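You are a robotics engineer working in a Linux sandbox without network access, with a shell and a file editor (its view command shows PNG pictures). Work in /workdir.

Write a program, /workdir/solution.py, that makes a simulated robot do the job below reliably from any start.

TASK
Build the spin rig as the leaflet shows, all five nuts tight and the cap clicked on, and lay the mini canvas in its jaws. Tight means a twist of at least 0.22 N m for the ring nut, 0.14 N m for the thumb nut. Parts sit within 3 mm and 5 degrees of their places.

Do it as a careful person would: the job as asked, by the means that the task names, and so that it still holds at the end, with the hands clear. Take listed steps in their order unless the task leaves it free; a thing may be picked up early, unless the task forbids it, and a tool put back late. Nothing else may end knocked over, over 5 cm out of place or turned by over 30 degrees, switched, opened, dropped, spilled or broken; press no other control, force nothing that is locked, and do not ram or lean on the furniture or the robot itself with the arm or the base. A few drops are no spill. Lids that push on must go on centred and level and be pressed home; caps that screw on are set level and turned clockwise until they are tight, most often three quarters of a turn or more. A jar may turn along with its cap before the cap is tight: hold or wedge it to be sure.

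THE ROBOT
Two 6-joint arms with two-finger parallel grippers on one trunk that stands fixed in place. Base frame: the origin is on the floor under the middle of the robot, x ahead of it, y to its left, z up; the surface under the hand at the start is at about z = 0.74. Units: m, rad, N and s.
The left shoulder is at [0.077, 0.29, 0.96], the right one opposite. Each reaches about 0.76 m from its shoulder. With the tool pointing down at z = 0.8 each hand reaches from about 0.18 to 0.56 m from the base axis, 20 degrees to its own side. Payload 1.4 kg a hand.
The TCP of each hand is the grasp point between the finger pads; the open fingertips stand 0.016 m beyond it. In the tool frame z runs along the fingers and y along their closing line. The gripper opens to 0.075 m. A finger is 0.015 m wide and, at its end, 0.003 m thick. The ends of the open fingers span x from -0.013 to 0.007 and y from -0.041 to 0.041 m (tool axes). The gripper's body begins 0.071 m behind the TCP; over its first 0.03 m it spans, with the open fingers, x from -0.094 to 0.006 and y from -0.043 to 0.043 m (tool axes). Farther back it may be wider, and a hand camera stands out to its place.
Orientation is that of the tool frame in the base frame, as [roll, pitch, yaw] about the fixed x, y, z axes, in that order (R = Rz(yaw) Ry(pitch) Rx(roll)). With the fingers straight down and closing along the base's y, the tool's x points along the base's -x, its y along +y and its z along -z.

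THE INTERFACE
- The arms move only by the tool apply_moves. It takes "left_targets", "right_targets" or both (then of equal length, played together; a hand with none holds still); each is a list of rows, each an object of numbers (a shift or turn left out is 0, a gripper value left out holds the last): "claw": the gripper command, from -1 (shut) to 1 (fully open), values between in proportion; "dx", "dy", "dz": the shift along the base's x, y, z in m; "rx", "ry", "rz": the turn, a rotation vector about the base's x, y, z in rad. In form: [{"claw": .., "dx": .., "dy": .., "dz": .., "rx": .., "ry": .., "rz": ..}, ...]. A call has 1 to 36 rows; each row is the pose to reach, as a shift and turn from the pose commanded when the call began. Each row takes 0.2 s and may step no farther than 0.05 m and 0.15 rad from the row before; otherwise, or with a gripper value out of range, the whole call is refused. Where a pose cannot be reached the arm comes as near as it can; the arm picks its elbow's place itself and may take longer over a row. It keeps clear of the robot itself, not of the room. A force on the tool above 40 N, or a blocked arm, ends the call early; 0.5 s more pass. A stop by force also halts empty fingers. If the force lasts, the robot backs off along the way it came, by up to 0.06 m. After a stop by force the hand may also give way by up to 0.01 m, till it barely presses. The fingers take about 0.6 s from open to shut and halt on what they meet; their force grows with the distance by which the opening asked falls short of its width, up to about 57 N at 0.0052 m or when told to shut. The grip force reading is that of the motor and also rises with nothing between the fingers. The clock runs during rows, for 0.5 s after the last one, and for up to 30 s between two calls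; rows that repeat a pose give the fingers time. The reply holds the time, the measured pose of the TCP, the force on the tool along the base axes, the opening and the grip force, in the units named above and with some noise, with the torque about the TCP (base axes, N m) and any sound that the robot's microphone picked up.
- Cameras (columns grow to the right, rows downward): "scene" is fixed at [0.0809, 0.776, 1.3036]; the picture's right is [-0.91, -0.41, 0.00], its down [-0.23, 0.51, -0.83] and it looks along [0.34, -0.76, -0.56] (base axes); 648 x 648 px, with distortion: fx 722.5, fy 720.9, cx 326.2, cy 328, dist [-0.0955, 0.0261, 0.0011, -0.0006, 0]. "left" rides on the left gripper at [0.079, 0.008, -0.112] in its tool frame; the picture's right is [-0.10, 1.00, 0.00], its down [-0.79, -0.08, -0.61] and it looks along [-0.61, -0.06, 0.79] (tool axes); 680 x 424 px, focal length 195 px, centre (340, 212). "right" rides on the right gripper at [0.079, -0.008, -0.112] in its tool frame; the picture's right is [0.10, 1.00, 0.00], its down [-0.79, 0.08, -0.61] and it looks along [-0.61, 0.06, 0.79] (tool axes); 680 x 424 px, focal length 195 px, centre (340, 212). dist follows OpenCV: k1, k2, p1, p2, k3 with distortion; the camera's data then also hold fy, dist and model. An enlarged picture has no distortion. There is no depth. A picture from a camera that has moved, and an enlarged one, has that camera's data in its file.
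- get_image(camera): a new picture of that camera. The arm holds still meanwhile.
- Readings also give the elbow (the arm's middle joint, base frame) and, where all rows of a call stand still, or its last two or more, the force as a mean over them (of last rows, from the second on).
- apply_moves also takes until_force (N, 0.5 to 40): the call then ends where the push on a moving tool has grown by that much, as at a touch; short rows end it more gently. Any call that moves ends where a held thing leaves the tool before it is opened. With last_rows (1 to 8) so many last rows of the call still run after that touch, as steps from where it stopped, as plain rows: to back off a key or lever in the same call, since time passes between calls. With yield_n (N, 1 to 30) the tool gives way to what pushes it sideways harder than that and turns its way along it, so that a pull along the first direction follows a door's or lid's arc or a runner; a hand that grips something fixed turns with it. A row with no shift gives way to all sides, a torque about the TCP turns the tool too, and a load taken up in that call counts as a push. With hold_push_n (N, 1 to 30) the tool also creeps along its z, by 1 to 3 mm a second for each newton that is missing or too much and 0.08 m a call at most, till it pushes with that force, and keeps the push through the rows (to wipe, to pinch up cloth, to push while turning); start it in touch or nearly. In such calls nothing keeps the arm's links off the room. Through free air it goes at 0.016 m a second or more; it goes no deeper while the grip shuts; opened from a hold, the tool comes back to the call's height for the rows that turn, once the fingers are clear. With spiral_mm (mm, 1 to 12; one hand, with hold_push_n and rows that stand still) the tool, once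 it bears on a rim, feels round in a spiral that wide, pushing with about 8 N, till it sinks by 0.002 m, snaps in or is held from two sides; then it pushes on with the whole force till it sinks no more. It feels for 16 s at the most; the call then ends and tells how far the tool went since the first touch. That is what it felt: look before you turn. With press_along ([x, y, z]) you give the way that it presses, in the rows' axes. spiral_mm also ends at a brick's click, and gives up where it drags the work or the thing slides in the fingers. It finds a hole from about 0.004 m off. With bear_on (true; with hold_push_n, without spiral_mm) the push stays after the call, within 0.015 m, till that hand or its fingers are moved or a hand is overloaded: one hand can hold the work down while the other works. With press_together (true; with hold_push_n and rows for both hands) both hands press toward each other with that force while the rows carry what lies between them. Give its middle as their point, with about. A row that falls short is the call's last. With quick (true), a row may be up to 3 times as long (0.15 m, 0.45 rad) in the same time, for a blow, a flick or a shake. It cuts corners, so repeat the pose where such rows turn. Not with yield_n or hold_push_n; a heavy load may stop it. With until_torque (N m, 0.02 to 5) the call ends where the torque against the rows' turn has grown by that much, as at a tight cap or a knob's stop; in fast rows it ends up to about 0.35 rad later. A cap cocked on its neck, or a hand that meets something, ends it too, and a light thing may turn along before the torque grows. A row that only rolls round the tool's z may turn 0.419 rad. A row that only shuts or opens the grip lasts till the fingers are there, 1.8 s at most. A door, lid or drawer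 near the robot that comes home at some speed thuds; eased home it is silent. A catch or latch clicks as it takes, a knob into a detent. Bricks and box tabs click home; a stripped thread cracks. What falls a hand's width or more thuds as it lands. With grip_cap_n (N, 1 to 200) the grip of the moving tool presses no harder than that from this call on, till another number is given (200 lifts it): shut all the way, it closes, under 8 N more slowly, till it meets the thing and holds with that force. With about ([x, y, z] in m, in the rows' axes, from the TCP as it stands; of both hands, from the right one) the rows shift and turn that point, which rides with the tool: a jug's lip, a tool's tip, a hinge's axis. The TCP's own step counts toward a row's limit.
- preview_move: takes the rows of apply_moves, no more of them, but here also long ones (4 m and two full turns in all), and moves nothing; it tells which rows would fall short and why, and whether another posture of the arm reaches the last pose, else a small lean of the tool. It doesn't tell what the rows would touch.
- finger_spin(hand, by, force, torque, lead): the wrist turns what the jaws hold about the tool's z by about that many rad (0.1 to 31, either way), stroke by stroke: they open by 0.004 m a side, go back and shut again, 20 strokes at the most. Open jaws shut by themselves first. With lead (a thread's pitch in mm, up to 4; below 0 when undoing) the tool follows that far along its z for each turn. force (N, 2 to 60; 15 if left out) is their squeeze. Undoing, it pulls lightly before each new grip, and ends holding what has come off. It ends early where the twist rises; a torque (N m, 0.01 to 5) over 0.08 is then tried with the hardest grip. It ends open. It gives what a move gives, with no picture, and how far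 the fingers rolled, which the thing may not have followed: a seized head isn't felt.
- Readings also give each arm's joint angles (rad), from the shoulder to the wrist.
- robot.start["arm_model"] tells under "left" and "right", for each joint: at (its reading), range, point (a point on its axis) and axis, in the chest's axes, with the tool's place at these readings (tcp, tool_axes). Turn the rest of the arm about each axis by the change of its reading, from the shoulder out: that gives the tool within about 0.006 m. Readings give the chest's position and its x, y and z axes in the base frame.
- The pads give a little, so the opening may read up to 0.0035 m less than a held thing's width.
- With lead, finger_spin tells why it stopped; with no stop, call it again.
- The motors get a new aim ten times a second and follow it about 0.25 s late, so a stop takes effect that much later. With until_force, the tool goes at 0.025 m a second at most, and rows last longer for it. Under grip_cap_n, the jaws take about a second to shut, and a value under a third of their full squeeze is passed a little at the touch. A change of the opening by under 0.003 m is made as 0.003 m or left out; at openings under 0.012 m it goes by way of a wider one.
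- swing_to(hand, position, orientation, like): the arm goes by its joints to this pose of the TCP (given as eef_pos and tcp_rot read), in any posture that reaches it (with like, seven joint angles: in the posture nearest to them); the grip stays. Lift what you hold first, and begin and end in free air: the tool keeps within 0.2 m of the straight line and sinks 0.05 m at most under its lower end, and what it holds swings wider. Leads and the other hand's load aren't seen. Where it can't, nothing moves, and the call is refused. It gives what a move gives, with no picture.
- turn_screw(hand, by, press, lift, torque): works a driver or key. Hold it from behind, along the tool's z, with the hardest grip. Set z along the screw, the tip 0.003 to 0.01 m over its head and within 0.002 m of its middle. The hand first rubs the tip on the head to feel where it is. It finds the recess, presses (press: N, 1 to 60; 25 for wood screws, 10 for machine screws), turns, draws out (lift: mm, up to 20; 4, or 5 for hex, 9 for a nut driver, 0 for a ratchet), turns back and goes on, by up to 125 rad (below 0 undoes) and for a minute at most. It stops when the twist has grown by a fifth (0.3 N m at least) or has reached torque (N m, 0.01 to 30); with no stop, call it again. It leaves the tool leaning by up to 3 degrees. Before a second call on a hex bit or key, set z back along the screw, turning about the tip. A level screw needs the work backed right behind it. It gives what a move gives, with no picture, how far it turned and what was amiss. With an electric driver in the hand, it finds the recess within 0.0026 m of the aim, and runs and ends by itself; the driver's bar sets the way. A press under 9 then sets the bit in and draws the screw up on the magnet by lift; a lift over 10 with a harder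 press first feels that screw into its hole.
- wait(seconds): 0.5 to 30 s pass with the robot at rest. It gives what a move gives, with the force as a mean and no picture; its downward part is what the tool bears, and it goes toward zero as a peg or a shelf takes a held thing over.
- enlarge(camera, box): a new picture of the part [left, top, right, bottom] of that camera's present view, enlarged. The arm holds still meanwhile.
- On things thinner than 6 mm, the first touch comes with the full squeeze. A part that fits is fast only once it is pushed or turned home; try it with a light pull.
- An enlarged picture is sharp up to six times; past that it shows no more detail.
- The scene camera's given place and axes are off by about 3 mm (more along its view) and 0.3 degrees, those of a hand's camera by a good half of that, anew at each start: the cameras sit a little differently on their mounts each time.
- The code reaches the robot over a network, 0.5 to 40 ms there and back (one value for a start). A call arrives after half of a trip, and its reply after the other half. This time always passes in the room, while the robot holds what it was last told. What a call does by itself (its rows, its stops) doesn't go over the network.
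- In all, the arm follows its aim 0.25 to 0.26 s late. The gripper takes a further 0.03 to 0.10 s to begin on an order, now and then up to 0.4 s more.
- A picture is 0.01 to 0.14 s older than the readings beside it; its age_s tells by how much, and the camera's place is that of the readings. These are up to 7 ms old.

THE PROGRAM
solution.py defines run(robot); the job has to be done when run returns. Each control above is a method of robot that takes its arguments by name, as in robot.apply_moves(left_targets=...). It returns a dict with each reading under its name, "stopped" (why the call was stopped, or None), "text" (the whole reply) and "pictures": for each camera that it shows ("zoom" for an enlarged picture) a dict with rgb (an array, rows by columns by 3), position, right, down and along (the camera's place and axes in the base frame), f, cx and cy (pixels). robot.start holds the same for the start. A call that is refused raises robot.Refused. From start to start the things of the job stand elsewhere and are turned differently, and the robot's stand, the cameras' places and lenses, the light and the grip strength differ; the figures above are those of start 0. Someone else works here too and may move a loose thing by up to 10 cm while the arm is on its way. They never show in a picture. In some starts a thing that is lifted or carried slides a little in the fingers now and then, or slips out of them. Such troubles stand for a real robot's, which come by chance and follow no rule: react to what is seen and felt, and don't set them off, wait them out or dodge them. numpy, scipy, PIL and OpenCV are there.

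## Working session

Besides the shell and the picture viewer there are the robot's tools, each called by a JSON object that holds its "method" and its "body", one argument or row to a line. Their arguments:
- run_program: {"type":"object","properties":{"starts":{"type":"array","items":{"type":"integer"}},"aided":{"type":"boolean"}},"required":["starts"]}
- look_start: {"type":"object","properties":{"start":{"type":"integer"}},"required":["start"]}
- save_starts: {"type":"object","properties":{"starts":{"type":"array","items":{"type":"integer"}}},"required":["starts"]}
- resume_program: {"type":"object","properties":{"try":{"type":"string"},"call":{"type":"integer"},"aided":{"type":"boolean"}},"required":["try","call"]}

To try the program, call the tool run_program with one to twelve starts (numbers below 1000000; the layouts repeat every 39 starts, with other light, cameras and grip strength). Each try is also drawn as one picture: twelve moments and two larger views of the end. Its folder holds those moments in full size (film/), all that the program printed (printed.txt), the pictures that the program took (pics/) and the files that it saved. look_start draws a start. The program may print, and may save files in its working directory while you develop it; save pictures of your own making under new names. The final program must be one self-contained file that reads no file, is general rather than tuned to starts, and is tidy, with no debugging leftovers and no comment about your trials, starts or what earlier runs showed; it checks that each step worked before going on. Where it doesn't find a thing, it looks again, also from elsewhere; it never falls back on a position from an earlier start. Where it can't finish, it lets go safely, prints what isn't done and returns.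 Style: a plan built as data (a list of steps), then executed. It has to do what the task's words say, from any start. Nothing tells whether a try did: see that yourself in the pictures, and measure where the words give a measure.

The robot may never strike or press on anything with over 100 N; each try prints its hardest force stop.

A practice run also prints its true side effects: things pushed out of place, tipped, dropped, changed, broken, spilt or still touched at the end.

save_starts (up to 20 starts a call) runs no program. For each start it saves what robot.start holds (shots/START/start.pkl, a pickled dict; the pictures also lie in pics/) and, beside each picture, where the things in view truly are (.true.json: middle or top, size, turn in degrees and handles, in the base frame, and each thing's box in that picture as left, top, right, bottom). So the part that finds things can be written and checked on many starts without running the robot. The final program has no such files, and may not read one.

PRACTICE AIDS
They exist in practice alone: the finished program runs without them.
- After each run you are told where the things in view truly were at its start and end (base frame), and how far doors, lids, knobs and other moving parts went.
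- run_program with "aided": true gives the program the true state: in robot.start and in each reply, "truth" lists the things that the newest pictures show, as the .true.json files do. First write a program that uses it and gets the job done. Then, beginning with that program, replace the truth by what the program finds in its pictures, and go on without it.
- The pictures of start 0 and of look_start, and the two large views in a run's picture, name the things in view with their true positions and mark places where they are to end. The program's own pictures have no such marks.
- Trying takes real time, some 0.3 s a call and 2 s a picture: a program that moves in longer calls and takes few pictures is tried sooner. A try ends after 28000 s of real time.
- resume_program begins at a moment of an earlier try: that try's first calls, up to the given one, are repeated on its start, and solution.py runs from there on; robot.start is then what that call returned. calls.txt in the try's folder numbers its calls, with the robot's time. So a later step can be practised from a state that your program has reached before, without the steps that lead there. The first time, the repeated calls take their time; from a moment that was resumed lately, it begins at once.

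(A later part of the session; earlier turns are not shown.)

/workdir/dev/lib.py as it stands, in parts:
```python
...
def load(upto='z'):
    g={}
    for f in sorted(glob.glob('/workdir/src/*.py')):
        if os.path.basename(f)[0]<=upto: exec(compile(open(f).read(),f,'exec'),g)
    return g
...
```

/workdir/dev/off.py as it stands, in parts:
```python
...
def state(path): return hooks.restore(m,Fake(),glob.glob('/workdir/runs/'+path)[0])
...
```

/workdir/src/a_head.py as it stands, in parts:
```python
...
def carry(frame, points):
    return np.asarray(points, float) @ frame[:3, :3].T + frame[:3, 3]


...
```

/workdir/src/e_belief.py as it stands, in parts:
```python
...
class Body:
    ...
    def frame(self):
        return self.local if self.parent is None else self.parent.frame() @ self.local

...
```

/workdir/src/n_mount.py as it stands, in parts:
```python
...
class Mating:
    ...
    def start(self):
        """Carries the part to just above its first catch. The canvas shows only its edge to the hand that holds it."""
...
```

View /workdir/out/a.png

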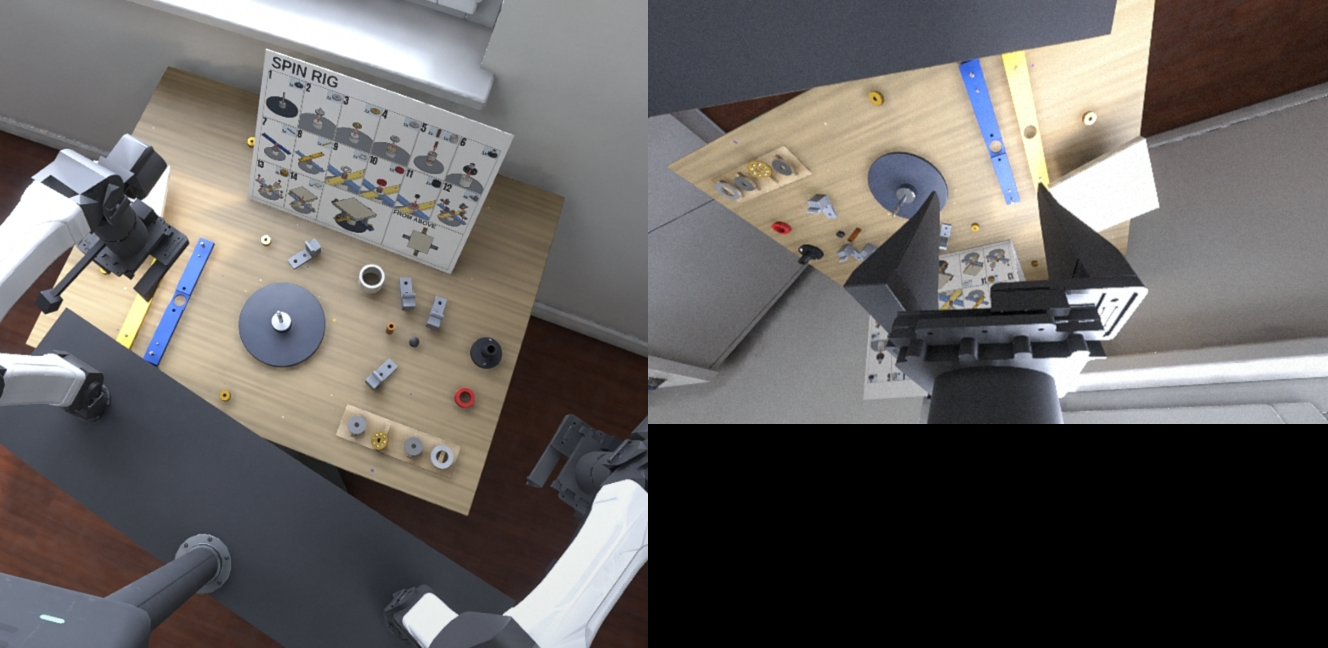

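```bash
cd /workdir; grep -n -A8 "def stand_shape" src/g_parts.py; cat src/i_find.py; cat dev/replay.py | head -50; cat dev/play2.py
```

```text
40:def stand_shape():
41-    shape = Shape().prism([(0, 0), (3, 0), (153, 259), (150, 260)], -210, 210).block(3, 170, -210, 210, 0, 3)
42-    return shape.hull([(x, y, z) for x, z in ((3, 0), (170, 0), (150, 255)) for y in (-170, 170)])
43-
44-
45-def lying(shape, roll=0.0, pitch=0.0, above=0.0):
46-    """The pose of a shape that is turned by these degrees and rests so many mm above the table, its middle over the origin."""
47-    rotation = turn((0, pitch * DEG, 0)) @ turn((roll * DEG, 0, 0))
48-    middle = rotation @ (0, 0, shape.ball[0][2])
# ---------------------------------------------------------------- finding things anywhere on the table

WHOLE_TABLE = ((0.08, -0.66), (0.98, 0.72))
SURE, LIKELY, PASSABLE = 0.8, 0.76, 0.68
ASKEW = doubts(5, 4, 8, 4)
Guess = namedtuple('Guess', 'merit kind frame')


class Shot:
    """A picture with the pose of its camera and what stood in its way."""

    def __init__(self, world, arm, view):
        self.arm, self.stance, self.view, self.camera = arm, arm.stance(), view, arm.camera.frame()
        self.blockers = world.blockers(arm, [world.one(BOARD)])

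    @cached_property
    def open_sight(self):
        """For each pixel, whether it can show the table."""
        rows, columns = np.mgrid[2:self.view.height:4, 2:self.view.width:4]
        rays = self.view.rays(np.c_[columns.ravel(), rows.ravel()])
        depth = (self.camera[2, 3] - TABLE_Z) / np.maximum(-rays @ self.camera[2, :3], 0.1)
        free = unhidden(rays * 0.9 * depth[:, None], [item for item in self.blockers if item[0].ball[1] > 0.02])
        free = cv2.erode(free.reshape(rows.shape).astype(np.uint8), np.ones((3, 3), np.uint8), borderValue=0)
        return cv2.resize(free.astype(np.float32), (self.view.width, self.view.height))


class Sweep:
    """Lays pictures onto level planes over the table and slides the outlines of shapes across the edges there."""

    def __init__(self, shots, cell, area=WHOLE_TABLE):
        self.shots, self.cell, self.corner = shots, cell, np.array(area[0])
        self.grid = np.stack(np.meshgrid(*[np.arange(a, b, cell) for a, b in zip(*area)], indexing='ij'), axis=-1)
        self.planes, self.responses = {}, {}

    def plane(self, height):
        """The edges at a height above the table, as the cosine and sine of twice their direction."""
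        if height not in self.planes:
            total, weights = np.zeros(self.grid.shape, np.float32), np.full(self.grid.shape[:2], 0.1, np.float32)
            points = np.dstack([self.grid, np.full(self.grid.shape[:2], TABLE_Z + height)]).astype(np.float32)
            for shot in self.shots:
                back, rise = inverse(shot.camera).astype(np.float32), shot.camera[2, 3] - TABLE_Z - height
                seen = points @ back[:3, :3].T + back[:3, 3]
                view = shot.view.level(int(np.log2(max(self.cell * shot.view.focal / max(rise, 0.05), 1))))
                grain = seen[..., 2] / shot.view.focal * np.sqrt(np.sqrt(np.einsum('ijk,ijk->ij', seen, seen)) / max(rise, 0.01))
                weight = sample(shot.open_sight, shot.view.project(seen)) * (seen[..., 2] > 0.03) / (1 + (grain / self.cell) ** 4)
                flat = sample(view.tone, view.project(seen))
                along_x, along_y = cv2.Sobel(flat, -1, 0, 1, scale=1 / 8), cv2.Sobel(flat, -1, 1, 0, scale=1 / 8)
                xx, yy, xy = (np.einsum('ijk,ijk->ij', a, b) for a, b in ((along_x, along_x), (along_y, along_y), (along_x, along_y)))
                share = weight / (xx + yy + 7.0 ** 2)
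                total += np.dstack([(xx - yy) * share, 2 * xy * share])
                weights += weight
            self.planes[height] = total / weights[..., None]
        return self.planes[height]

    def response(self, shape, frame):
        """How well the level edges of a shape, standing so over the origin, are met at each place."""
        eye = carry(inverse(frame), (0, 0, 0.6))
        points, ways = shape.edges(eye, self.cell)
        keep = ~shape.hides(eye, points, -0.15 * MM) & (np.abs(ways @ frame[2, :3]) < 0.6)
        points, ways = carry(frame, points[keep]), ways[keep] @ frame[:3, :3].T
        double = 2 * np.arctan2(ways[:, 0], -ways[:, 1])
        heights = np.round(points[:, 2] / (2 * self.cell)) * 2 * self.cell
        half = int(np.abs(points[:, :2]).max() / self.cell) + 1
        cells = np.round(points[:, :2] / self.cell).astype(int) + half
        total = np.zeros(self.grid.shape[:2], np.float32)
        for height in np.unique(heights):
            for channel, part in enumerate((np.cos(double), np.sin(double))):
                kernel = np.zeros((2 * half + 1,) * 2, np.float32)
                np.add.at(kernel, tuple(cells[heights == height].T), part[heights == height] / len(points))
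                total += cv2.filter2D(self.plane(round(height, 4))[..., channel], -1, kernel, borderType=cv2.BORDER_CONSTANT)
        return total

    def vacant(self, things):
        """Which cells are under none of these things."""
        points = np.dstack([self.grid, np.full(self.grid.shape[:2], TABLE_Z)]).reshape(-1, 3)
        free = np.ones(len(points), bool)
        for thing in things:
            if not thing.fitted:
                near = np.linalg.norm(points - thing.middle(), axis=1) < thing.shape.ball[1] + 0.06
                level = points[near] + min(thing.frame()[2, 3] + 0.003 - TABLE_Z, 0.05) * UP
                free[near] &= thing.shape.distance(carry(inverse(thing.frame()), level)) > 0.004
        return free.reshape(self.grid.shape[:2])

    def best_responses(self, kind, rest):
        """For each cell the best response of a thing that lies in this way, and the turn that gives it."""
        key = kind, rest.tobytes()
        if key not in self.responses:
            span = kind.period if abs(rest[2, 2]) > 0.99 else 2 * np.pi
            notch = (2 if kind.large and kind is not STAND else 3.5) * self.cell / kind.shape.ball[1]
            yaws = np.linspace(0, span, max(int(span / notch), 1), endpoint=False)
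            best, best_yaw = np.full(self.grid.shape[:2], -1, np.float32), np.zeros(self.grid.shape[:2], np.float32)
            for yaw in yaws[np.cos(yaws) > 0.8] if kind is STAND else yaws:
                response = self.response(kind.shape, upright(0, 0, 0, yaw) @ rest)
                best_yaw[response > best] = yaw
                best = np.maximum(best, response)
            self.responses[key] = best, best_yaw
        return self.responses[key]

    def guesses(self, kind, rest, count, vacant):
        """The likeliest places of a thing that lies on the table in this way."""
        best, best_yaw = self.best_responses(kind, rest)
        if kind is STAND:
            vacant = vacant & (self.grid[..., 0] > 0.45) & (np.abs(self.grid[..., 1]) < 0.33)
        else:
            vacant = vacant & (np.linalg.norm(np.abs(self.grid) - SHOULDERS['left'][:2], axis=2) < 0.77)
        found, best = [], best * vacant
        for _ in range(count):
            cell = np.unravel_index(best.argmax(), best.shape)
            found.append(Guess(best[cell], kind, upright(*self.grid[cell], TABLE_Z, best_yaw[cell]) @ rest))
            best[np.sum((self.grid - self.grid[cell]) ** 2, axis=2) < min(0.8 * kind.shape.ball[1], 0.04) ** 2] = -1
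        return [guess for guess in found if guess.merit > 0.06]


def tint(shots, shape, frame):
    """The colour of a thing against the table round it: its red, its blue and its brightness, as logarithms."""
    skin = shape.skin(max(shape.ball[1] / 12, 1.5 * MM))
    angles, radii = np.linspace(0, 2 * np.pi, 48), shape.ball[1] + np.tile((0.015, 0.015, 0.09), 16)
    around = carry(frame, shape.ball[0]) * (1, 1, 0) + np.c_[radii * np.cos(angles), radii * np.sin(angles), np.full(48, TABLE_Z)]
    tints = []
    for shot in shots:
        back = inverse(shot.camera)
        colours = []
        for seen, own in ((carry(back @ frame, skin), -0.3 * MM), (carry(back, around), 0)):
            seen = seen[shot.view.holds(shot.view.project(seen)) & (seen[:, 2] > 0.03)]
            seen = seen[unhidden(seen, [(shape, back @ frame, own)] + shot.blockers)]
            if len(seen) > 5:
                logs = np.log(sample(shot.view.rgb, shot.view.project(seen)[None])[0] + 10.0)
                colours.append(np.median(np.c_[logs[:, 0] - logs[:, 1], logs[:, 2] - logs[:, 1], logs[:, 1]], axis=0))
        if len(colours) == 2:
            tints.append(colours[0] - colours[1])
    return np.median(tints, axis=0) if tints else np.zeros(3)


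def polish(shots, guess, sigma, rng):
    """Fits a guess to the pictures that show it best: its pose, the share of its edges that are met, and those pictures."""
    shape, sights = guess.kind.shape, []
    for shot in shots:
        frame = inverse(shot.camera) @ guess.frame
        if frame[2, 3] > 0.05 and (shape.ball[1] > 0.1 or shot.view.holds(shot.view.project(frame[:3, 3]))):
            term = Term(shot.view, shape, frame, [item for item in shot.blockers if may_cover(shape, frame, *item[:2])])
            sights.append((len(visible_edges(term)[0]), term, shot))
    sights = [sight for sight in sorted(sights, key=lambda sight: -sight[0])[:3] if sight[0] >= 14]
    if not sights:
        return guess.frame, 0.0, []
    _, terms, shots = zip(*sights)
    slopes = np.vstack([block_diag(shot.camera[:3, :3].T, shot.camera[:3, :3].T) for shot in shots])
    cov = slopes * sigma ** 2 @ slopes.T + np.diag(np.tile(doubts(0.9, 0.9, 0.15, 0.15) ** 2, len(terms)))
    start = None
    if shape.ball[1] > 0.07 or sigma[3] > 5 * DEG:
        start = cov[:, :6] @ np.linalg.solve(cov[:6, :6], search_edges(terms[0], cov[:6, :6], rng, 400))
    fit = fit_edges(terms, cov, ((0, 4), (0, 3), (0, 2), (0, 2)), start)
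    change = sigma ** 2 * (slopes.T @ np.linalg.solve(cov, fit.steps.ravel()))
    return nudged(guess.frame, change), fit.support @ fit.counts / max(fit.counts.sum(), 1), shots


def colour_misfit(colour, tints):
    """How badly the tints of a thing go with the colour that it should have."""
    red, blue, bright = tints
    excess = {'any': [0], 'grey': [0.08 - blue, red - 0.05], 'white': [0.03 - blue, -0.5 * bright],
              'dark': [0.5 * (bright + 0.35), -blue, red - 0.15], 'blue': [0.25 - blue], 'red': [0.3 - red, -0.3 - blue],
              'yellow': [blue + 0.1, red - 0.35, 0.3 * (-0.7 - bright)], 'bronze': [0.08 - red, blue + 0.03, red - 0.5]}[colour]
    return 1.5 * np.sum(np.maximum(excess, 0))


def overlap(a, frame_a, b, frame_b, floor=0.0):
    """Whether two shapes cannot both be there, on a floor that is this high above the table."""
    if length(carry(frame_a, a.ball[0]) - carry(frame_b, b.ball[0])) > a.ball[1] + b.ball[1]:
        return False
    if a.ball[1] > b.ball[1]:
        return overlap(b, frame_b, a, frame_a, floor)
    points = carry(frame_a, a.skin(0.004))
    shadow = points * (1, 1, 0) + (TABLE_Z + floor + 0.003) * UP
    return any(np.mean(b.distance(carry(inverse(frame_b), spots)) < 0.001) > 0.25 for spots in (points, shadow))


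def candidates(sweep, kind, rests, vacant, rng, askew=False):
    """Guesses of where things of a kind lie, perhaps askew on something, each fitted to the pictures and rated anew."""
    for rest in rests:
        for guess in sweep.guesses(kind, rest, kind.count + 6, vacant):
            starts, sigma = [guess.frame], kind.doubts_at(guess.frame, 5)
            if kind is STAND:
                starts, sigma = [guess.frame @ pose((0, y, 0)) for y in np.linspace(-0.15, 0.15, 7)], np.array([0.012, 0.03, 0, 0, 0, 0.05])
            elif kind in BARS:
                starts = [guess.frame @ pose((x, 0, 0)) for x in (-0.025, -0.012, 0, 0.012, 0.025)]
            for start in starts:
                frame, support, shots = polish(sweep.shots, guess._replace(frame=start), sigma, rng)
                if askew and 0.25 < support < WELL_SEEN:
                    tilted = polish(sweep.shots, guess._replace(frame=shifted(frame, 0.003 * UP)), ASKEW, rng)
                    frame, support, shots = tilted if tilted[1] > max(support + 0.15, 0.7) else (frame, support, shots)
                oddness = colour_misfit(kind.colour, tint(shots, kind.shape, frame)) + 0.1 * (frame[2, 2] < 0.5) - 0.08 * (kind is STAND)
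                yield Guess(support + 0.4 * guess.merit - oddness, kind, frame)


def share_out(things, guesses, least):
    """Gives things one place each, so that the merits of their guesses add up to the most."""
    places = []
    for guess in sorted(guesses, key=lambda guess: -guess.merit):
        rivals = next((rivals for rivals in places if overlap(guess.kind.shape, guess.frame, rivals[0].kind.shape, rivals[0].frame)), None)
        if rivals:
            rivals.append(guess)
        else:
            places.append([guess])
    offers = [[next((guess for guess in rivals if guess.kind is thing.kind), Guess(least, None, None)) for rivals in places] for thing in things]
    merits = np.reshape([guess.merit for row in offers for guess in row], (len(things), len(places)))
    for row, column in zip(*linear_sum_assignment(merits, maximize=True)):
        if offers[row][column].kind:
            things[row].found(offers[row][column].frame)


def census(world, shots, wanted, least, area=WHOLE_TABLE, fallen=False):
    """Looks in the shots for the wanted things, the large ones first, and takes the likeliest places for theirs.

    Fallen things may lie on their sides, and on the plate of the base.
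    """
    def is_free(guess):
        return not any(overlap(guess.kind.shape, guess.frame, other.shape, other.frame(), fallen * other.fitted * PLATE_TOP * MM)
                       for other in there if other.kind.large or not guess.kind.large)
    for cell, large in ((0.006, True), (0.002, False)):
        sweep, guesses = Sweep(shots, cell, area), True
        on_plate = np.abs(np.linalg.norm(sweep.grid - world.one(BASE).frame()[:2, 3], axis=2) - 0.054) < 0.028
        while guesses:
            missing = [thing for thing in wanted if not thing.known and thing.kind.large == large]
            there = [thing for thing in world.things if thing.known and thing.kind is not BOARD and not any(map(thing.rides_on, missing))]
            vacant, guesses = sweep.vacant(there), []
            for kind in dict.fromkeys(thing.kind for thing in missing):
                guesses += candidates(sweep, kind, kind.usual + kind.fallen * fallen, vacant, world.rng, fallen and kind in APT_TO_LEAN)
                if fallen and not large:
                    guesses += candidates(sweep, kind, kind.on_plate, vacant & on_plate, world.rng)
            guesses = [guess for guess in guesses if guess.merit > least and is_free(guess)]
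            share_out(missing, guesses, least)


def find_supports(world, shots):
    """Finds the board by the washers that lie on it, and takes the riser to be under the canvas."""
    board, riser, canvas = world.one(BOARD), world.one(RISER), world.one(CANVAS)
    if canvas.known and not riser.known:
        riser.found(upright(*canvas.frame()[:2, 3]))
    places = np.array([thing.middle()[:2] for thing in world.things if thing.known and thing.kind.on_rib(thing.frame())])
    if not board.known and len(places):
        sweep = Sweep(shots, 0.003, (places.min(axis=0) - 0.2, places.max(axis=0) + 0.2))
        near = np.linalg.norm(sweep.grid - np.median(places, axis=0), axis=2) < 0.09

        def rating(guess):
            on_board = carry(inverse(guess.frame), np.c_[places, np.zeros(len(places))])
            return guess.merit + 0.2 * np.sum((np.abs(on_board[:, :1] - RIBS * MM).min(axis=1) < 0.014) & (np.abs(on_board[:, 1]) < 0.025))
        board.found(max(candidates(sweep, BOARD, BOARD.usual, near, world.rng), key=rating).frame)
"""replays the survey on the recorded pictures of runs"""
import sys; sys.path.insert(0,'/workdir/dev')
from chk import *
import lib,os,time,itertools
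class Out(Exception): pass
def replay(d):
    run=d.split('/')[-1];w,_=state(run+'/state_0.pkl');mounts=[a.camera.local.copy() for a in w.arms]
    fs=[f for f in sorted(glob.glob(d+'/pics/*.png')) if '/000_' not in f]
    for a,f in zip(w.arms,fs):
        a.picture=lambda box=None,f=f:View.of(lib.loadpic(f));find_camera(w,a)
    fs=list(itertools.takewhile(lambda f:'zoom' not in f,fs[2:]))[:-1]
    groups=[list(g) for _,g in itertools.groupby(fs,key=lambda f:'left' in f)];used=[0];allshots=[]
    def tour(world,vp):
        if len(groups)<2: raise Out
        shots=[];used[0]+=1
        for i,a in enumerate(w.arms):
            for f in groups.pop(0):
                p=lib.loadpic(f);cam=pose(p['position'],Rotation.from_matrix(np.column_stack([p['right'],p['down'],p['along']])).as_matrix())
                q=solve_joints(a.side,cam@inverse(mounts[i]));a.take_stance(q,np.sign(q-a.motors),0.075);v=View.of(p);a.picture=lambda box=None:v
                shots+=m.look_round(w,a)
            a.take_stance(a.in_range(a.joints_for(PARK[a.side])),np.zeros(6),0.075)
        allshots.extend(shots)
        return shots
    m.tour=tour;t=time.process_time()
    try: m.survey(w,[t for t in w.things if t.kind in KIT])
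    except Out: pass
    return w,allshots,used[0],time.process_time()-t
def report(w,s):
    TT=things(s);o=[];K=[t for t in w.things if t.known and t.kind in KIT]
    P=np.array([t.middle() for t in K]);U=[min(TT,key=lambda u:np.linalg.norm(p[:2]-u['centre'][:2])) for p in P];E=(P-[u['centre'] for u in U])*1000
    ok=np.linalg.norm(E,axis=1)<20;A=np.c_[P[:,:2],np.ones(len(P))];E-=A@np.linalg.lstsq(A[ok],E[ok],rcond=None)[0]
    for t,u,e,p in zip(K,U,E,P):
        n=t.kind.name.split()[0]
        if length(e[:2])>25: o.append('%s@%.0f,%.0f'%(n[0] if n=='thumb' else n,*p[:2]*1000))
        elif length(e)>4 or t.kind.name.split()[-1] not in u['name']: o.append('%s=%s(%.0f,%.0f,%.0f)'%(n,u['name'],*e))
    return ' '.join(['NO:'+t.kind.name for t in w.things if not t.known]+o)
def one(d):
    so=m.share_out;L=[]
    def so2(things,guesses,least):
        so(things,guesses,least)
        for t in things:
            if t.known:
                g=[g for g in guesses if g.kind is t.kind];own=[x.merit for x in g if np.allclose(x.frame,t.frame())][0]
                oth=[x.merit for x in g if all(length(x.frame[:2,3]-u.frame()[:2,3])>0.03 for u in things if u.known)]
                if own<1.0 or oth and not t.kind.large: L.append('%s %.2f'%(t.kind.name,own)+('/%.2f'%max(oth) if oth else ''))
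    m.share_out=so2
    try: return one_(d)+' | '+', '.join(L)
    finally: m.share_out=so
def one_(d):
    s=int(d.split('start')[1]);w,sh,n,t=replay(d);return '%d stages %d cpu %.0f %s'%(s,n,t,report(w,s%39))
"""exact offline replay of a recorded run from a checkpoint up to a call: w=replay(run,call)"""
import sys,glob,re,os;sys.path.insert(0,'/workdir/dev')
from off import *
import rep
class Stop(BaseException): pass
class Tape:
    class Refused(Exception): pass
    def __init__(s,run,stop=10**9):
        s.run,s.o,s.n,s.stop=run,rep.load(run),0,stop;d='/workdir/runs/'+run
        cs=[i for i,x in enumerate(s.o) if x and x[0] in('enlarge','get_image')]
        fs=sorted((f for f in glob.glob(d+'/pics/*.png') if int(os.path.basename(f).split('_')[0])),key=lambda f:int(os.path.basename(f).split('_')[0]))
        s.files=dict(zip(cs[::-1],fs[::-1]));s.start=hooks.pickle.load(open(d+'/start.pkl','rb'))
    def view(s,n): return View.of(s.pic(n))
    def pic(s,n): return dict(next(iter(s.o[n][2]['pictures'].values())),rgb=cv2.imread(s.files[n])[:,:,::-1].copy())
    def __getattr__(s,k):
        def g(**a):
            if s.n>=s.stop: raise Stop()
            s.n+=1;name,args,r=s.o[s.n]
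            if name!=k: print('MISMATCH',s.n,name,k);raise Stop()
            return dict(r,pictures={'zoom':s.pic(s.n)}) if s.n in s.files else r
        return g
def checkpoint(run,call):
    n=max(x for x in (int(re.search(r'_(\d+)\.pkl',f)[1]) for f in glob.glob('/workdir/runs/%s/state_*.pkl'%run)) if x<=call)
    T=Tape(run,call);w,i=hooks.restore(m,T,'/workdir/runs/%s/state_%d.pkl'%(run,n));return w,i,T
def replay(run,call,log=False):
    w,i,T=checkpoint(run,call);m.LOG=(lambda *a:print(T.n,*a)) if log else (lambda *a:None);m.CHECKPOINT=lambda *a:None;m.TRACE=hooks.tb
    try: m.execute(w,m.PLAN[i:])
    except Stop: pass
    m.LOG=print
    return w,T
def show(sg,bodies): return ' '.join('%s:%.2f/%d:%.1f'%(b.kind.name.split()[-1],sg.support[b],sg.count[b],1000*length(sg.fit.steps[i,:3])) for i,b in enumerate(bodies))
```

```bash
cd /workdir; sed -n 1,175p src/k_look.py; du -sh runs shots; ls runs/064_start113 runs/064_start113/ov | head -60 | tr '\n' ' '; ls shots | tr '\n' ' '; ls -la runs/064_start81/replies.pkl; find runs -name '*.png' -path '*pics*' | wc -l
```

```text
# ---------------------------------------------------------------- looking

# Where the left hand looks from: position, heading, tilt. The right hand's places are mirrored.
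VIEWPOINTS = (
    (((0.36, -0.03, 0.93), 0.8, 0), ((0.33, 0.16, 0.93), -1.7, 0), ((0.30, 0.12, 0.98), -0.5, 0),
     ((0.30, 0.30, 0.98), 0, 0), ((0.45, 0.28, 0.97), 0, 0.1), ((0.42, 0.42, 0.97), -0.9, 0.3)),
    (((0.56, 0.28, 1.0), 0, 0.5), ((0.52, 0.48, 0.97), 0.2, 0.3), ((0.33, 0.50, 0.96), 0.3, 0), ((0.50, 0.05, 1.0), -0.2, 0.2)))
PATCH = 0.17
PATCHES = [(x, y) for x in (0.65, 0.45, 0.27) for y in (0.42, 0.14, -0.14, -0.42)]
FINGER_BOX = [270, 160, 410, 247]
Outlook = namedtuple('Outlook', 'arm joints clarity')
Outlook.__doc__ = 'A posture of an arm, and how clearly its camera shows each of some spots from there.'


def box_round(arm, points):
    """The part of the camera's view that shows these points."""
    lens = arm.lens
    pixels = np.clip(lens.project(carry(inverse(arm.camera.frame()), points)), 0, (lens.width, lens.height))
    low, high = pixels.min(axis=0), pixels.max(axis=0)
    size = np.array([lens.width, lens.height]) * np.clip(((high - low) / (lens.width, lens.height)).max(), 1 / 3.4, 1)
    corner = np.clip((low + high - size) / 2, 0, (lens.width, lens.height) - size)
    return [int(value) for value in (*corner, *(corner + size))]


def close_up(arm, point, radius):
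    """An enlarged picture of a ball in the room."""
    return arm.picture(box_round(arm, point + radius * np.vstack([arm.camera.frame()[:3, :2].T, -arm.camera.frame()[:3, :2].T])))


def in_sight(world, arm, view, things, most):
    """Those of the things that this view should show well."""
    back, blockers = inverse(arm.camera.frame()), world.blockers(arm, things)
    counts = {}
    for thing in things:
        frame = back @ thing.frame()
        if thing.kind.large or frame[2, 3] > 0.05 and view.holds(view.project(carry(frame, thing.shape.ball[0])), 8):
            near = [item for item in blockers if may_cover(thing.shape, frame, *item[:2])]
            counts[thing] = len(visible_edges(Term(view, thing.shape, frame, near))[0])
    return [thing for thing in sorted(counts, key=lambda thing: -counts[thing])[:most] if counts[thing] >= 20]


def take_bearings(world, arm, view):
    """Learns from the things in a wide picture where the camera stands, and tells which of them are plainly not there."""
    things = in_sight(world, arm, view, [thing for thing in world.things if thing.known and thing.kind not in (STAND, RISER)
                                         and not thing.rides_on(arm)], 8)
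    if not things:
        return []
    sighting = world.sight(arm, [view], things, draws=1200)
    sure = len(world.believe(sighting, 0.6)) > len(things) / 2
    return [thing for thing in things if sure and sighting.support[thing] < 0.3 and sighting.count[thing] >= FEW_POINTS]


def shoot(world, arm, view):
    take_bearings(world, arm, view)
    return Shot(world, arm, view)


def find_camera(world, arm):
    """Learns how the camera sits on the hand from where it sees the open fingers."""
    world.believe(world.sight(arm, [arm.picture(FINGER_BOX)], list(arm.fingers.values()),
                              ((2, 6), (2, 3), (1, 3), (0, 3), (0, 2)), draws=0))


def find_base(world, arm, view):
    """Finds the base with an arm whose errors are not known yet."""
    base, shot, best = world.one(BASE), Shot(world, arm, view), (0.65, None)
    for guess in Sweep([shot], 0.008).guesses(BASE, np.eye(4), 3, True):
        base.put(None, guess.frame, doubts(20, 0.1, 0.05, 0))
        sighting = world.sight(arm, [shot.view], [base], draws=1500)
        if sighting.count[base] > 40 and sighting.support[base] > best[0]:
            best = sighting.support[base], guess.frame
    if best[1] is not None:
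        base.put(None, best[1], doubts(20, 0.1, 0.05, 0))
        base.known = bool(world.believe(world.sight(arm, [shot.view], [base], draws=1500)))


def look_round(world, arm):
    """The shots that an arm can take where it stands: one, or none while it has nothing to take its bearings from."""
    view = arm.picture()
    if not any(thing.known for thing in world.things):
        find_base(world, arm, view)
    return [shoot(world, arm, view)] if any(thing.known for thing in world.things) else []


def tour(world, viewpoints):
    """Shots of the table from these places, taken by one arm after the other."""
    shots = []
    for arm, sign in zip(world.arms, (1, -1)):
        for (x, y, z), heading, tilt in viewpoints:
            goal = arm.in_range(arm.joints_for(hand_pose((x, sign * y, z), sign * heading, tilt)))
            if room_on_way(world, arm, goal[None])[0] > 0.015:
                travel(world, arm, goal)
                shots += look_round(world, arm)
        park(world, arm)
    return shots


def review(world, shots):
    """The shots with their cameras placed anew by all that has been found since they were taken."""
    stances, reviewed = [arm.stance() for arm in world.arms], []
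    for shot in shots:
        shot.arm.take_stance(*shot.stance)
        reviewed.append(shoot(world, shot.arm, shot.view))
        shot.arm.take_stance(*stances[world.arms.index(shot.arm)])
    return reviewed


def all_known(things):
    return all(thing.known for thing in things)


def may_have_fallen(things):
    return all(thing.was_seen() for thing in things)


def survey(world, needed):
    """Looks over the whole table, from more and more places, till the needed things are found. Returns the shots."""
    shots, wanted = [], [thing for thing in world.things if thing.kind not in (BOARD, RISER)]
    for viewpoints in VIEWPOINTS:
        if all_known(needed):
            break
        shots += tour(world, viewpoints)
        if not world.one(STAND).known:
            census(world, shots, [thing for thing in wanted if thing.kind.large or thing.kind in (HUB, JAW, SLEEVE)], 0.85)
            shots = review(world, review(world, shots))
        census(world, shots, wanted, SURE, fallen=may_have_fallen(needed))
        find_supports(world, shots)
    return shots


def bare_spots(world, place):
    """Spots just above the table, round a place, where a small thing could lie."""
    steps = np.arange(-PATCH, PATCH, 0.015)
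    spots = np.array([(place[0] + x, place[1] + y, TABLE_Z + 0.006) for x in steps for y in steps if np.hypot(x, y) < PATCH])
    for thing in world.things:
        if thing.known and thing.kind is not BOARD:
            spots = spots[thing.shape.distance(carry(inverse(thing.frame()), spots + 0.017 * UP)) > 0.012]
    return spots[(spots[:, 0] > 0.15) & (np.linalg.norm(np.abs(spots[:, :2]) - SHOULDERS['left'][:2], axis=1) < 0.73)]


def outlooks(world, arm, spots, clearance=0.02):
    """Postures in free air, drawn at random, in which the arm's camera faces these spots from near."""
    middle = spots.mean(axis=0)
    joints = world.rng.uniform((-0.8, -0.4, 0, -1.35, -1.0, -1.85), (0.8, 1.7, 1, 1.35, 1.0, 1.85), (20000, 6))
    joints[:, 0] += np.arctan2(*(middle - SHOULDERS[arm.side])[1::-1])
    joints[:, 2] = 0.6 + 2 * joints[:, 2] ** 2
    cameras = arm.tool_at(joints) @ arm.camera.local
    rays = middle - cameras[:, :3, 3]
    far = np.linalg.norm(rays, axis=1)
    facing = np.flatnonzero((far < 0.34) & (rays[:, 2] < -0.11) & (np.sum(rays * cameras[:, :3, 2], axis=1) > 0.7 * far))[:250]
    hand = [(shape, inverse(arm.camera.frame()) @ frame, 0.003) for shape, frame in world.robot_solids(arm)[3:]]
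    solids = [(thing.shape, thing.frame()) for thing in world.things if thing.known and thing.shape.ball[1] > 0.03
              and length(thing.middle() - middle) < PATCH + thing.shape.ball[1] and thing.kind not in (BASE, BOARD)]
    solids += [solid[:2] for solid in TRUNK[:1] + (arm_solids(world, arm.partner) if arm.partner.grasp else [])]
    for index in facing[room_on_way(world, arm, joints[facing]) > clearance] if len(facing) else ():
        back = inverse(cameras[index])
        seen = carry(back, spots)
        steepness = (cameras[index, 2, 3] - middle[2]) / np.linalg.norm(seen, axis=1)
        shown = (seen[:, 2] > 0.08) & arm.lens.holds(arm.lens.project(seen), 15) & (steepness > 0.4)
        shown[shown] = unhidden(seen[shown], hand + [(shape, back @ frame, 0.004) for shape, frame in solids])
        yield Outlook(arm, joints[index], shown * np.sqrt(steepness))


def overlook(world, arm, thing):
    """Takes an arm to where its camera looks down on the thing in the other hand. Tells whether there is such a place."""
    spots = thing.middle() + [(radius * np.cos(way), radius * np.sin(way), 0.03) for radius in (0.07, 0.12) for way in np.arange(24) * NOTCH]
    best = max(outlooks(world, arm, spots, 0.035), key=lambda outlook: outlook.clarity.sum(), default=None)
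    LOG('overlook', best and best.clarity.mean())
    if best is None or best.clarity.mean() < 0.4:
        return False
    go_before(world, arm, arm.tool_at(best.joints))
    return True


def search_round(world, needed, place, looks):
8.5G	runs
85M	shots
runs/064_start113: calls.txt film.png lags.txt log.txt ov printed.txt replies.pkl solution.py src start.pkl state_0.pkl state_46.pkl state_84.pkl  runs/064_start113/ov: 0001.jpg 0002.jpg 0005.jpg 0007.jpg 0009.jpg 0011.jpg 0013.jpg 0017.jpg 0019.jpg 0021.jpg 0023.jpg 0025.jpg 0027.jpg 0028.jpg 0030.jpg 0032.jpg 0034.jpg 0036.jpg 0039.jpg 0041.jpg 0043.jpg 0045.jpg 0050.jpg 0051.jpg 0054.jpg 0056.jpg 0059.jpg 0062.jpg 0063.jpg 0065.jpg 0067.jpg 0069.jpg 0071.jpg 0073.jpg 0076.jpg 0081.jpg 0084.jpg 0088.jpg 0089.jpg 0092.jpg 0094.jpg 0097.jpg 0099.jpg 0100.jpg 0 1 10 11 12 13 14 15 16 17 18 19 2 3 4 5 6 7 8 9 -rw-r--r-- 1 agent agent 5277632 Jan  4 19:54 runs/064_start81/replies.pkl
2
```

```bash
cd /workdir; sed -n 1,75p src/c_view.py; sed -n 175,235p src/k_look.py; cat > /tmp/a.py <<'E'
import sys,pickle,glob; sys.path.insert(0,'/workdir/dev')
from off import *
ims=[]
for d in sorted(glob.glob('/workdir/runs/06[24]_start*')):
    fs=sorted(glob.glob(d+'/state_*.pkl'),key=lambda f:int(f.split('_')[-1][:-4]))
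    w,i=state(fs[1][14:]);s=w.one(STAND)
    p=pickle.load(open(d+'/start.pkl','rb'))['pictures']['scene'];im=p['rgb'][:,:,::-1].copy()
    R=np.array([p['right'],p['down'],p['along']]);P=(carry(s.frame(),np.array([(0,-210,0),(0,210,0),(150,210,260),(150,-210,260)])*MM)-p['position'])@R.T
    K=np.array([[p['f'],0,p['cx']],[0,p.get('fy',p['f']),p['cy']],[0,0,1]])
    px=cv2.projectPoints(P,np.zeros(3),np.zeros(3),K,np.array(p.get('dist',[0]*5),float))[0].astype(np.int32)
    cv2.polylines(im,[px],True,(0,0,255),2);cv2.putText(im,d[23:],(5,40),0,1.3,(0,255,0),3);ims.append(cv2.resize(im,(300,300),interpolation=cv2.INTER_AREA))
cv2.imwrite('/workdir/out/a.png',np.vstack([np.hstack(ims[i:i+6]) for i in range(0,24,6)]))
print({k:v for k,v in p.items() if k!='rgb'})
E
python /tmp/a.py
```

```text
# ---------------------------------------------------------------- pictures and edge fitting

class View:
    """A picture with its pinhole camera."""

    def __init__(self, rgb, focal, centre):
        self.rgb, self.focal, self.centre = np.ascontiguousarray(rgb[:, :, :3]), float(focal), np.array(centre, float)
        self.height, self.width = self.rgb.shape[:2]
        self.tone = cv2.GaussianBlur(np.sqrt(self.rgb.astype(np.float32) + 12) * 16, (0, 0), 0.7)

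    @classmethod
    def of(cls, picture):
        return cls(picture['rgb'], picture['f'], (picture['cx'] - 0.5, picture['cy'] - 0.5))

    @cached_property
    def halved(self):
        even = self.rgb[:self.height // 2 * 2, :self.width // 2 * 2]
        return View(cv2.resize(even, None, fx=0.5, fy=0.5, interpolation=cv2.INTER_AREA), self.focal / 2,
                    (self.centre - 0.5) / 2)

    def level(self, halvings):
        return self.halved.level(halvings - 1) if halvings > 0 else self

    def project(self, points):
        return points[..., :2] / np.maximum(points[..., 2:], 1e-3) * self.focal + self.centre

    def rays(self, pixels):
        flat = (np.asarray(pixels, float) - self.centre) / self.focal
        return np.concatenate([flat, np.ones(flat.shape[:-1] + (1,))], axis=-1)

    def holds(self, pixels, border=2):
        return ((pixels[..., 0] > border) & (pixels[..., 0] < self.width - 1 - border)
                & (pixels[..., 1] > border) & (pixels[..., 1] < self.height - 1 - border))

    def steps_across(self, pixels, normals, reach):
        """How sharply the colour changes along each normal, at whole pixels from -reach to reach."""
        offsets = np.arange(-reach - 1, reach + 2)
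        tangents = normals[:, ::-1] * (1, -1)
        line = pixels[:, None] + offsets[None, :, None] * normals[:, None]
        profile = sum(sample(self.tone, line + k * tangents[:, None]) for k in (-1.5, 0, 1.5)) / 3
        return np.linalg.norm(profile[:, 2:] - profile[:, :-2], axis=2) / 2

    def edginess(self, pixels, normals):
        """From 0 to 1, how clearly there is an edge at each of these rows of pixels."""
        contrast = np.linalg.norm(sample(self.tone, pixels + normals) - sample(self.tone, pixels - normals), axis=2)
        return contrast / (contrast + 20)


def sample(image, pixels):
    return cv2.remap(image, pixels.astype(np.float32), None, cv2.INTER_LINEAR, borderMode=cv2.BORDER_REPLICATE)


Term = namedtuple('Term', 'view shape frame blockers')
Term.__doc__ = 'A shape at a pose before the camera of a view; blockers are (shape, pose, margin) of what may hide it.'
Fit = namedtuple('Fit', 'steps information pull support counts')
EDGE_FLOOR = 2.0


def may_cover(a, frame_a, b, frame_b):
    """Whether two shapes before a camera may cover one another."""
    def cone(shape, frame):
        middle = carry(frame, shape.ball[0])
        return unit(middle), np.arcsin(shape.ball[1] / length(middle)) if length(middle) > shape.ball[1] else np.pi
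    (way_a, half_a), (way_b, half_b) = cone(a, frame_a), cone(b, frame_b)
    return way_a @ way_b > np.cos(min(half_a + half_b, np.pi)) - 1e-9


def unhidden(seen, blockers):
    """Which points before the camera no blocker hides."""
    keep = np.ones(len(seen), bool)
    for shape, frame, margin in blockers:
        back = inverse(frame)
        keep &= ~shape.hides(back[:3, 3], carry(back, seen), margin)
    return keep

def search_round(world, needed, place, looks):
    """Takes close-ups of the table round a place, each from where it shows most that was hidden, till the needed things are found."""
    shots, spots, reach = [], bare_spots(world, place), PATCH + 0.13
    if all_known(needed) or not len(spots):
        return shots
    options, unseen = [outlook for arm in world.arms for outlook in outlooks(world, arm, spots)], np.ones(len(spots))
    while options and len(shots) < 2 * looks and not all_known(needed):
        arm, joints, clarity = max(options, key=lambda outlook: outlook.clarity @ unseen)
        LOG('peer', np.multiply(place, 1000), arm.side, len(options), np.sum(unseen == 1), np.sum(clarity[unseen == 1] > 0))
        go_before(world, arm, arm.tool_at(joints))
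        news = spots[clarity * unseen > 0.3 * np.max(clarity * unseen) - 1e-9]
        shots += [Shot(world, arm, arm.picture(box)) for box in (None, box_round(arm, np.vstack([news - 0.02, news + 0.02])))]
        census(world, shots, needed, SURE, (np.subtract(place, reach), np.add(place, reach)), may_have_fallen(needed))
        unseen[clarity > 0] *= 0.02
    return shots


def seek(world, needed, least):
    """Looks for things where they were last, all over the table, round the canvas and patch by patch; in the end this merit will do."""
    def search_near(things):
        return [shot for thing in things if thing.was_seen() for shot in search_round(world, needed, thing.middle()[:2], 5)]
    shots = search_near([thing for thing in needed if not thing.known]) + survey(world, needed) + search_near(world.all(CANVAS))
    for place in PATCHES:
        shots += search_round(world, needed, place, 1)
    census(world, shots, needed, least, fallen=True)
    find_supports(world, shots)


def find_near(world, arm, view, thing):
    """Looks for a thing round the place where it was, in a picture that the arm has just taken. Tells whether it is there."""
    place, reach = thing.middle()[:2], 0.13 + 2 * thing.shape.ball[1]
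    thing.lose()
    census(world, [Shot(world, arm, view)], [thing], 0.88, (place - reach, place + reach), fallen=True)
    LOG('NEAR', thing.kind.name, thing.known, (thing.middle()[:2] - place) * 1000, thing.frame()[2, 2:])
    return thing.known


def notice_changes(world, arm):
    """Takes bearings, and follows those things in sight that have been moved."""
    view = arm.picture()
    for thing in take_bearings(world, arm, view):
        frame = thing.frame()
        if thing.parent is None and thing.kind in KIT and not find_near(world, arm, view, thing):
            thing.found(frame)


def go_before(world, arm, tool):
    """Takes the hand to this pose, with the other arm out of the way, and looks round."""
    if not arm.partner.grasp:
        park(world, arm.partner)
    travel(world, arm, arm.joints_for(tool))
    notice_changes(world, arm)


def find_again(world, arm, thing):
    """Looks for a thing in what the arm sees now, else from elsewhere. Tells whether it was found."""
    if not find_near(world, arm, arm.picture(), thing):
        for hand in (arm, arm.partner):
            back_off(world, hand)
        seek(world, [thing], PASSABLE)
    return thing.known
{'position': array([0.1, 0.1, 1.8]), 'right': array([-0.4, -0.9,  0. ]), 'down': array([-0.9,  0.4, -0.2]), 'along': array([ 0.2, -0.1, -1. ]), 'f': 614.5, 'cx': 326.2, 'cy': 328.0, 'fy': 613.2, 'dist': array([-0.1,  0. ,  0. , -0. ,  0. ]), 'model': 'radial', 'age_s': 0.037}
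```

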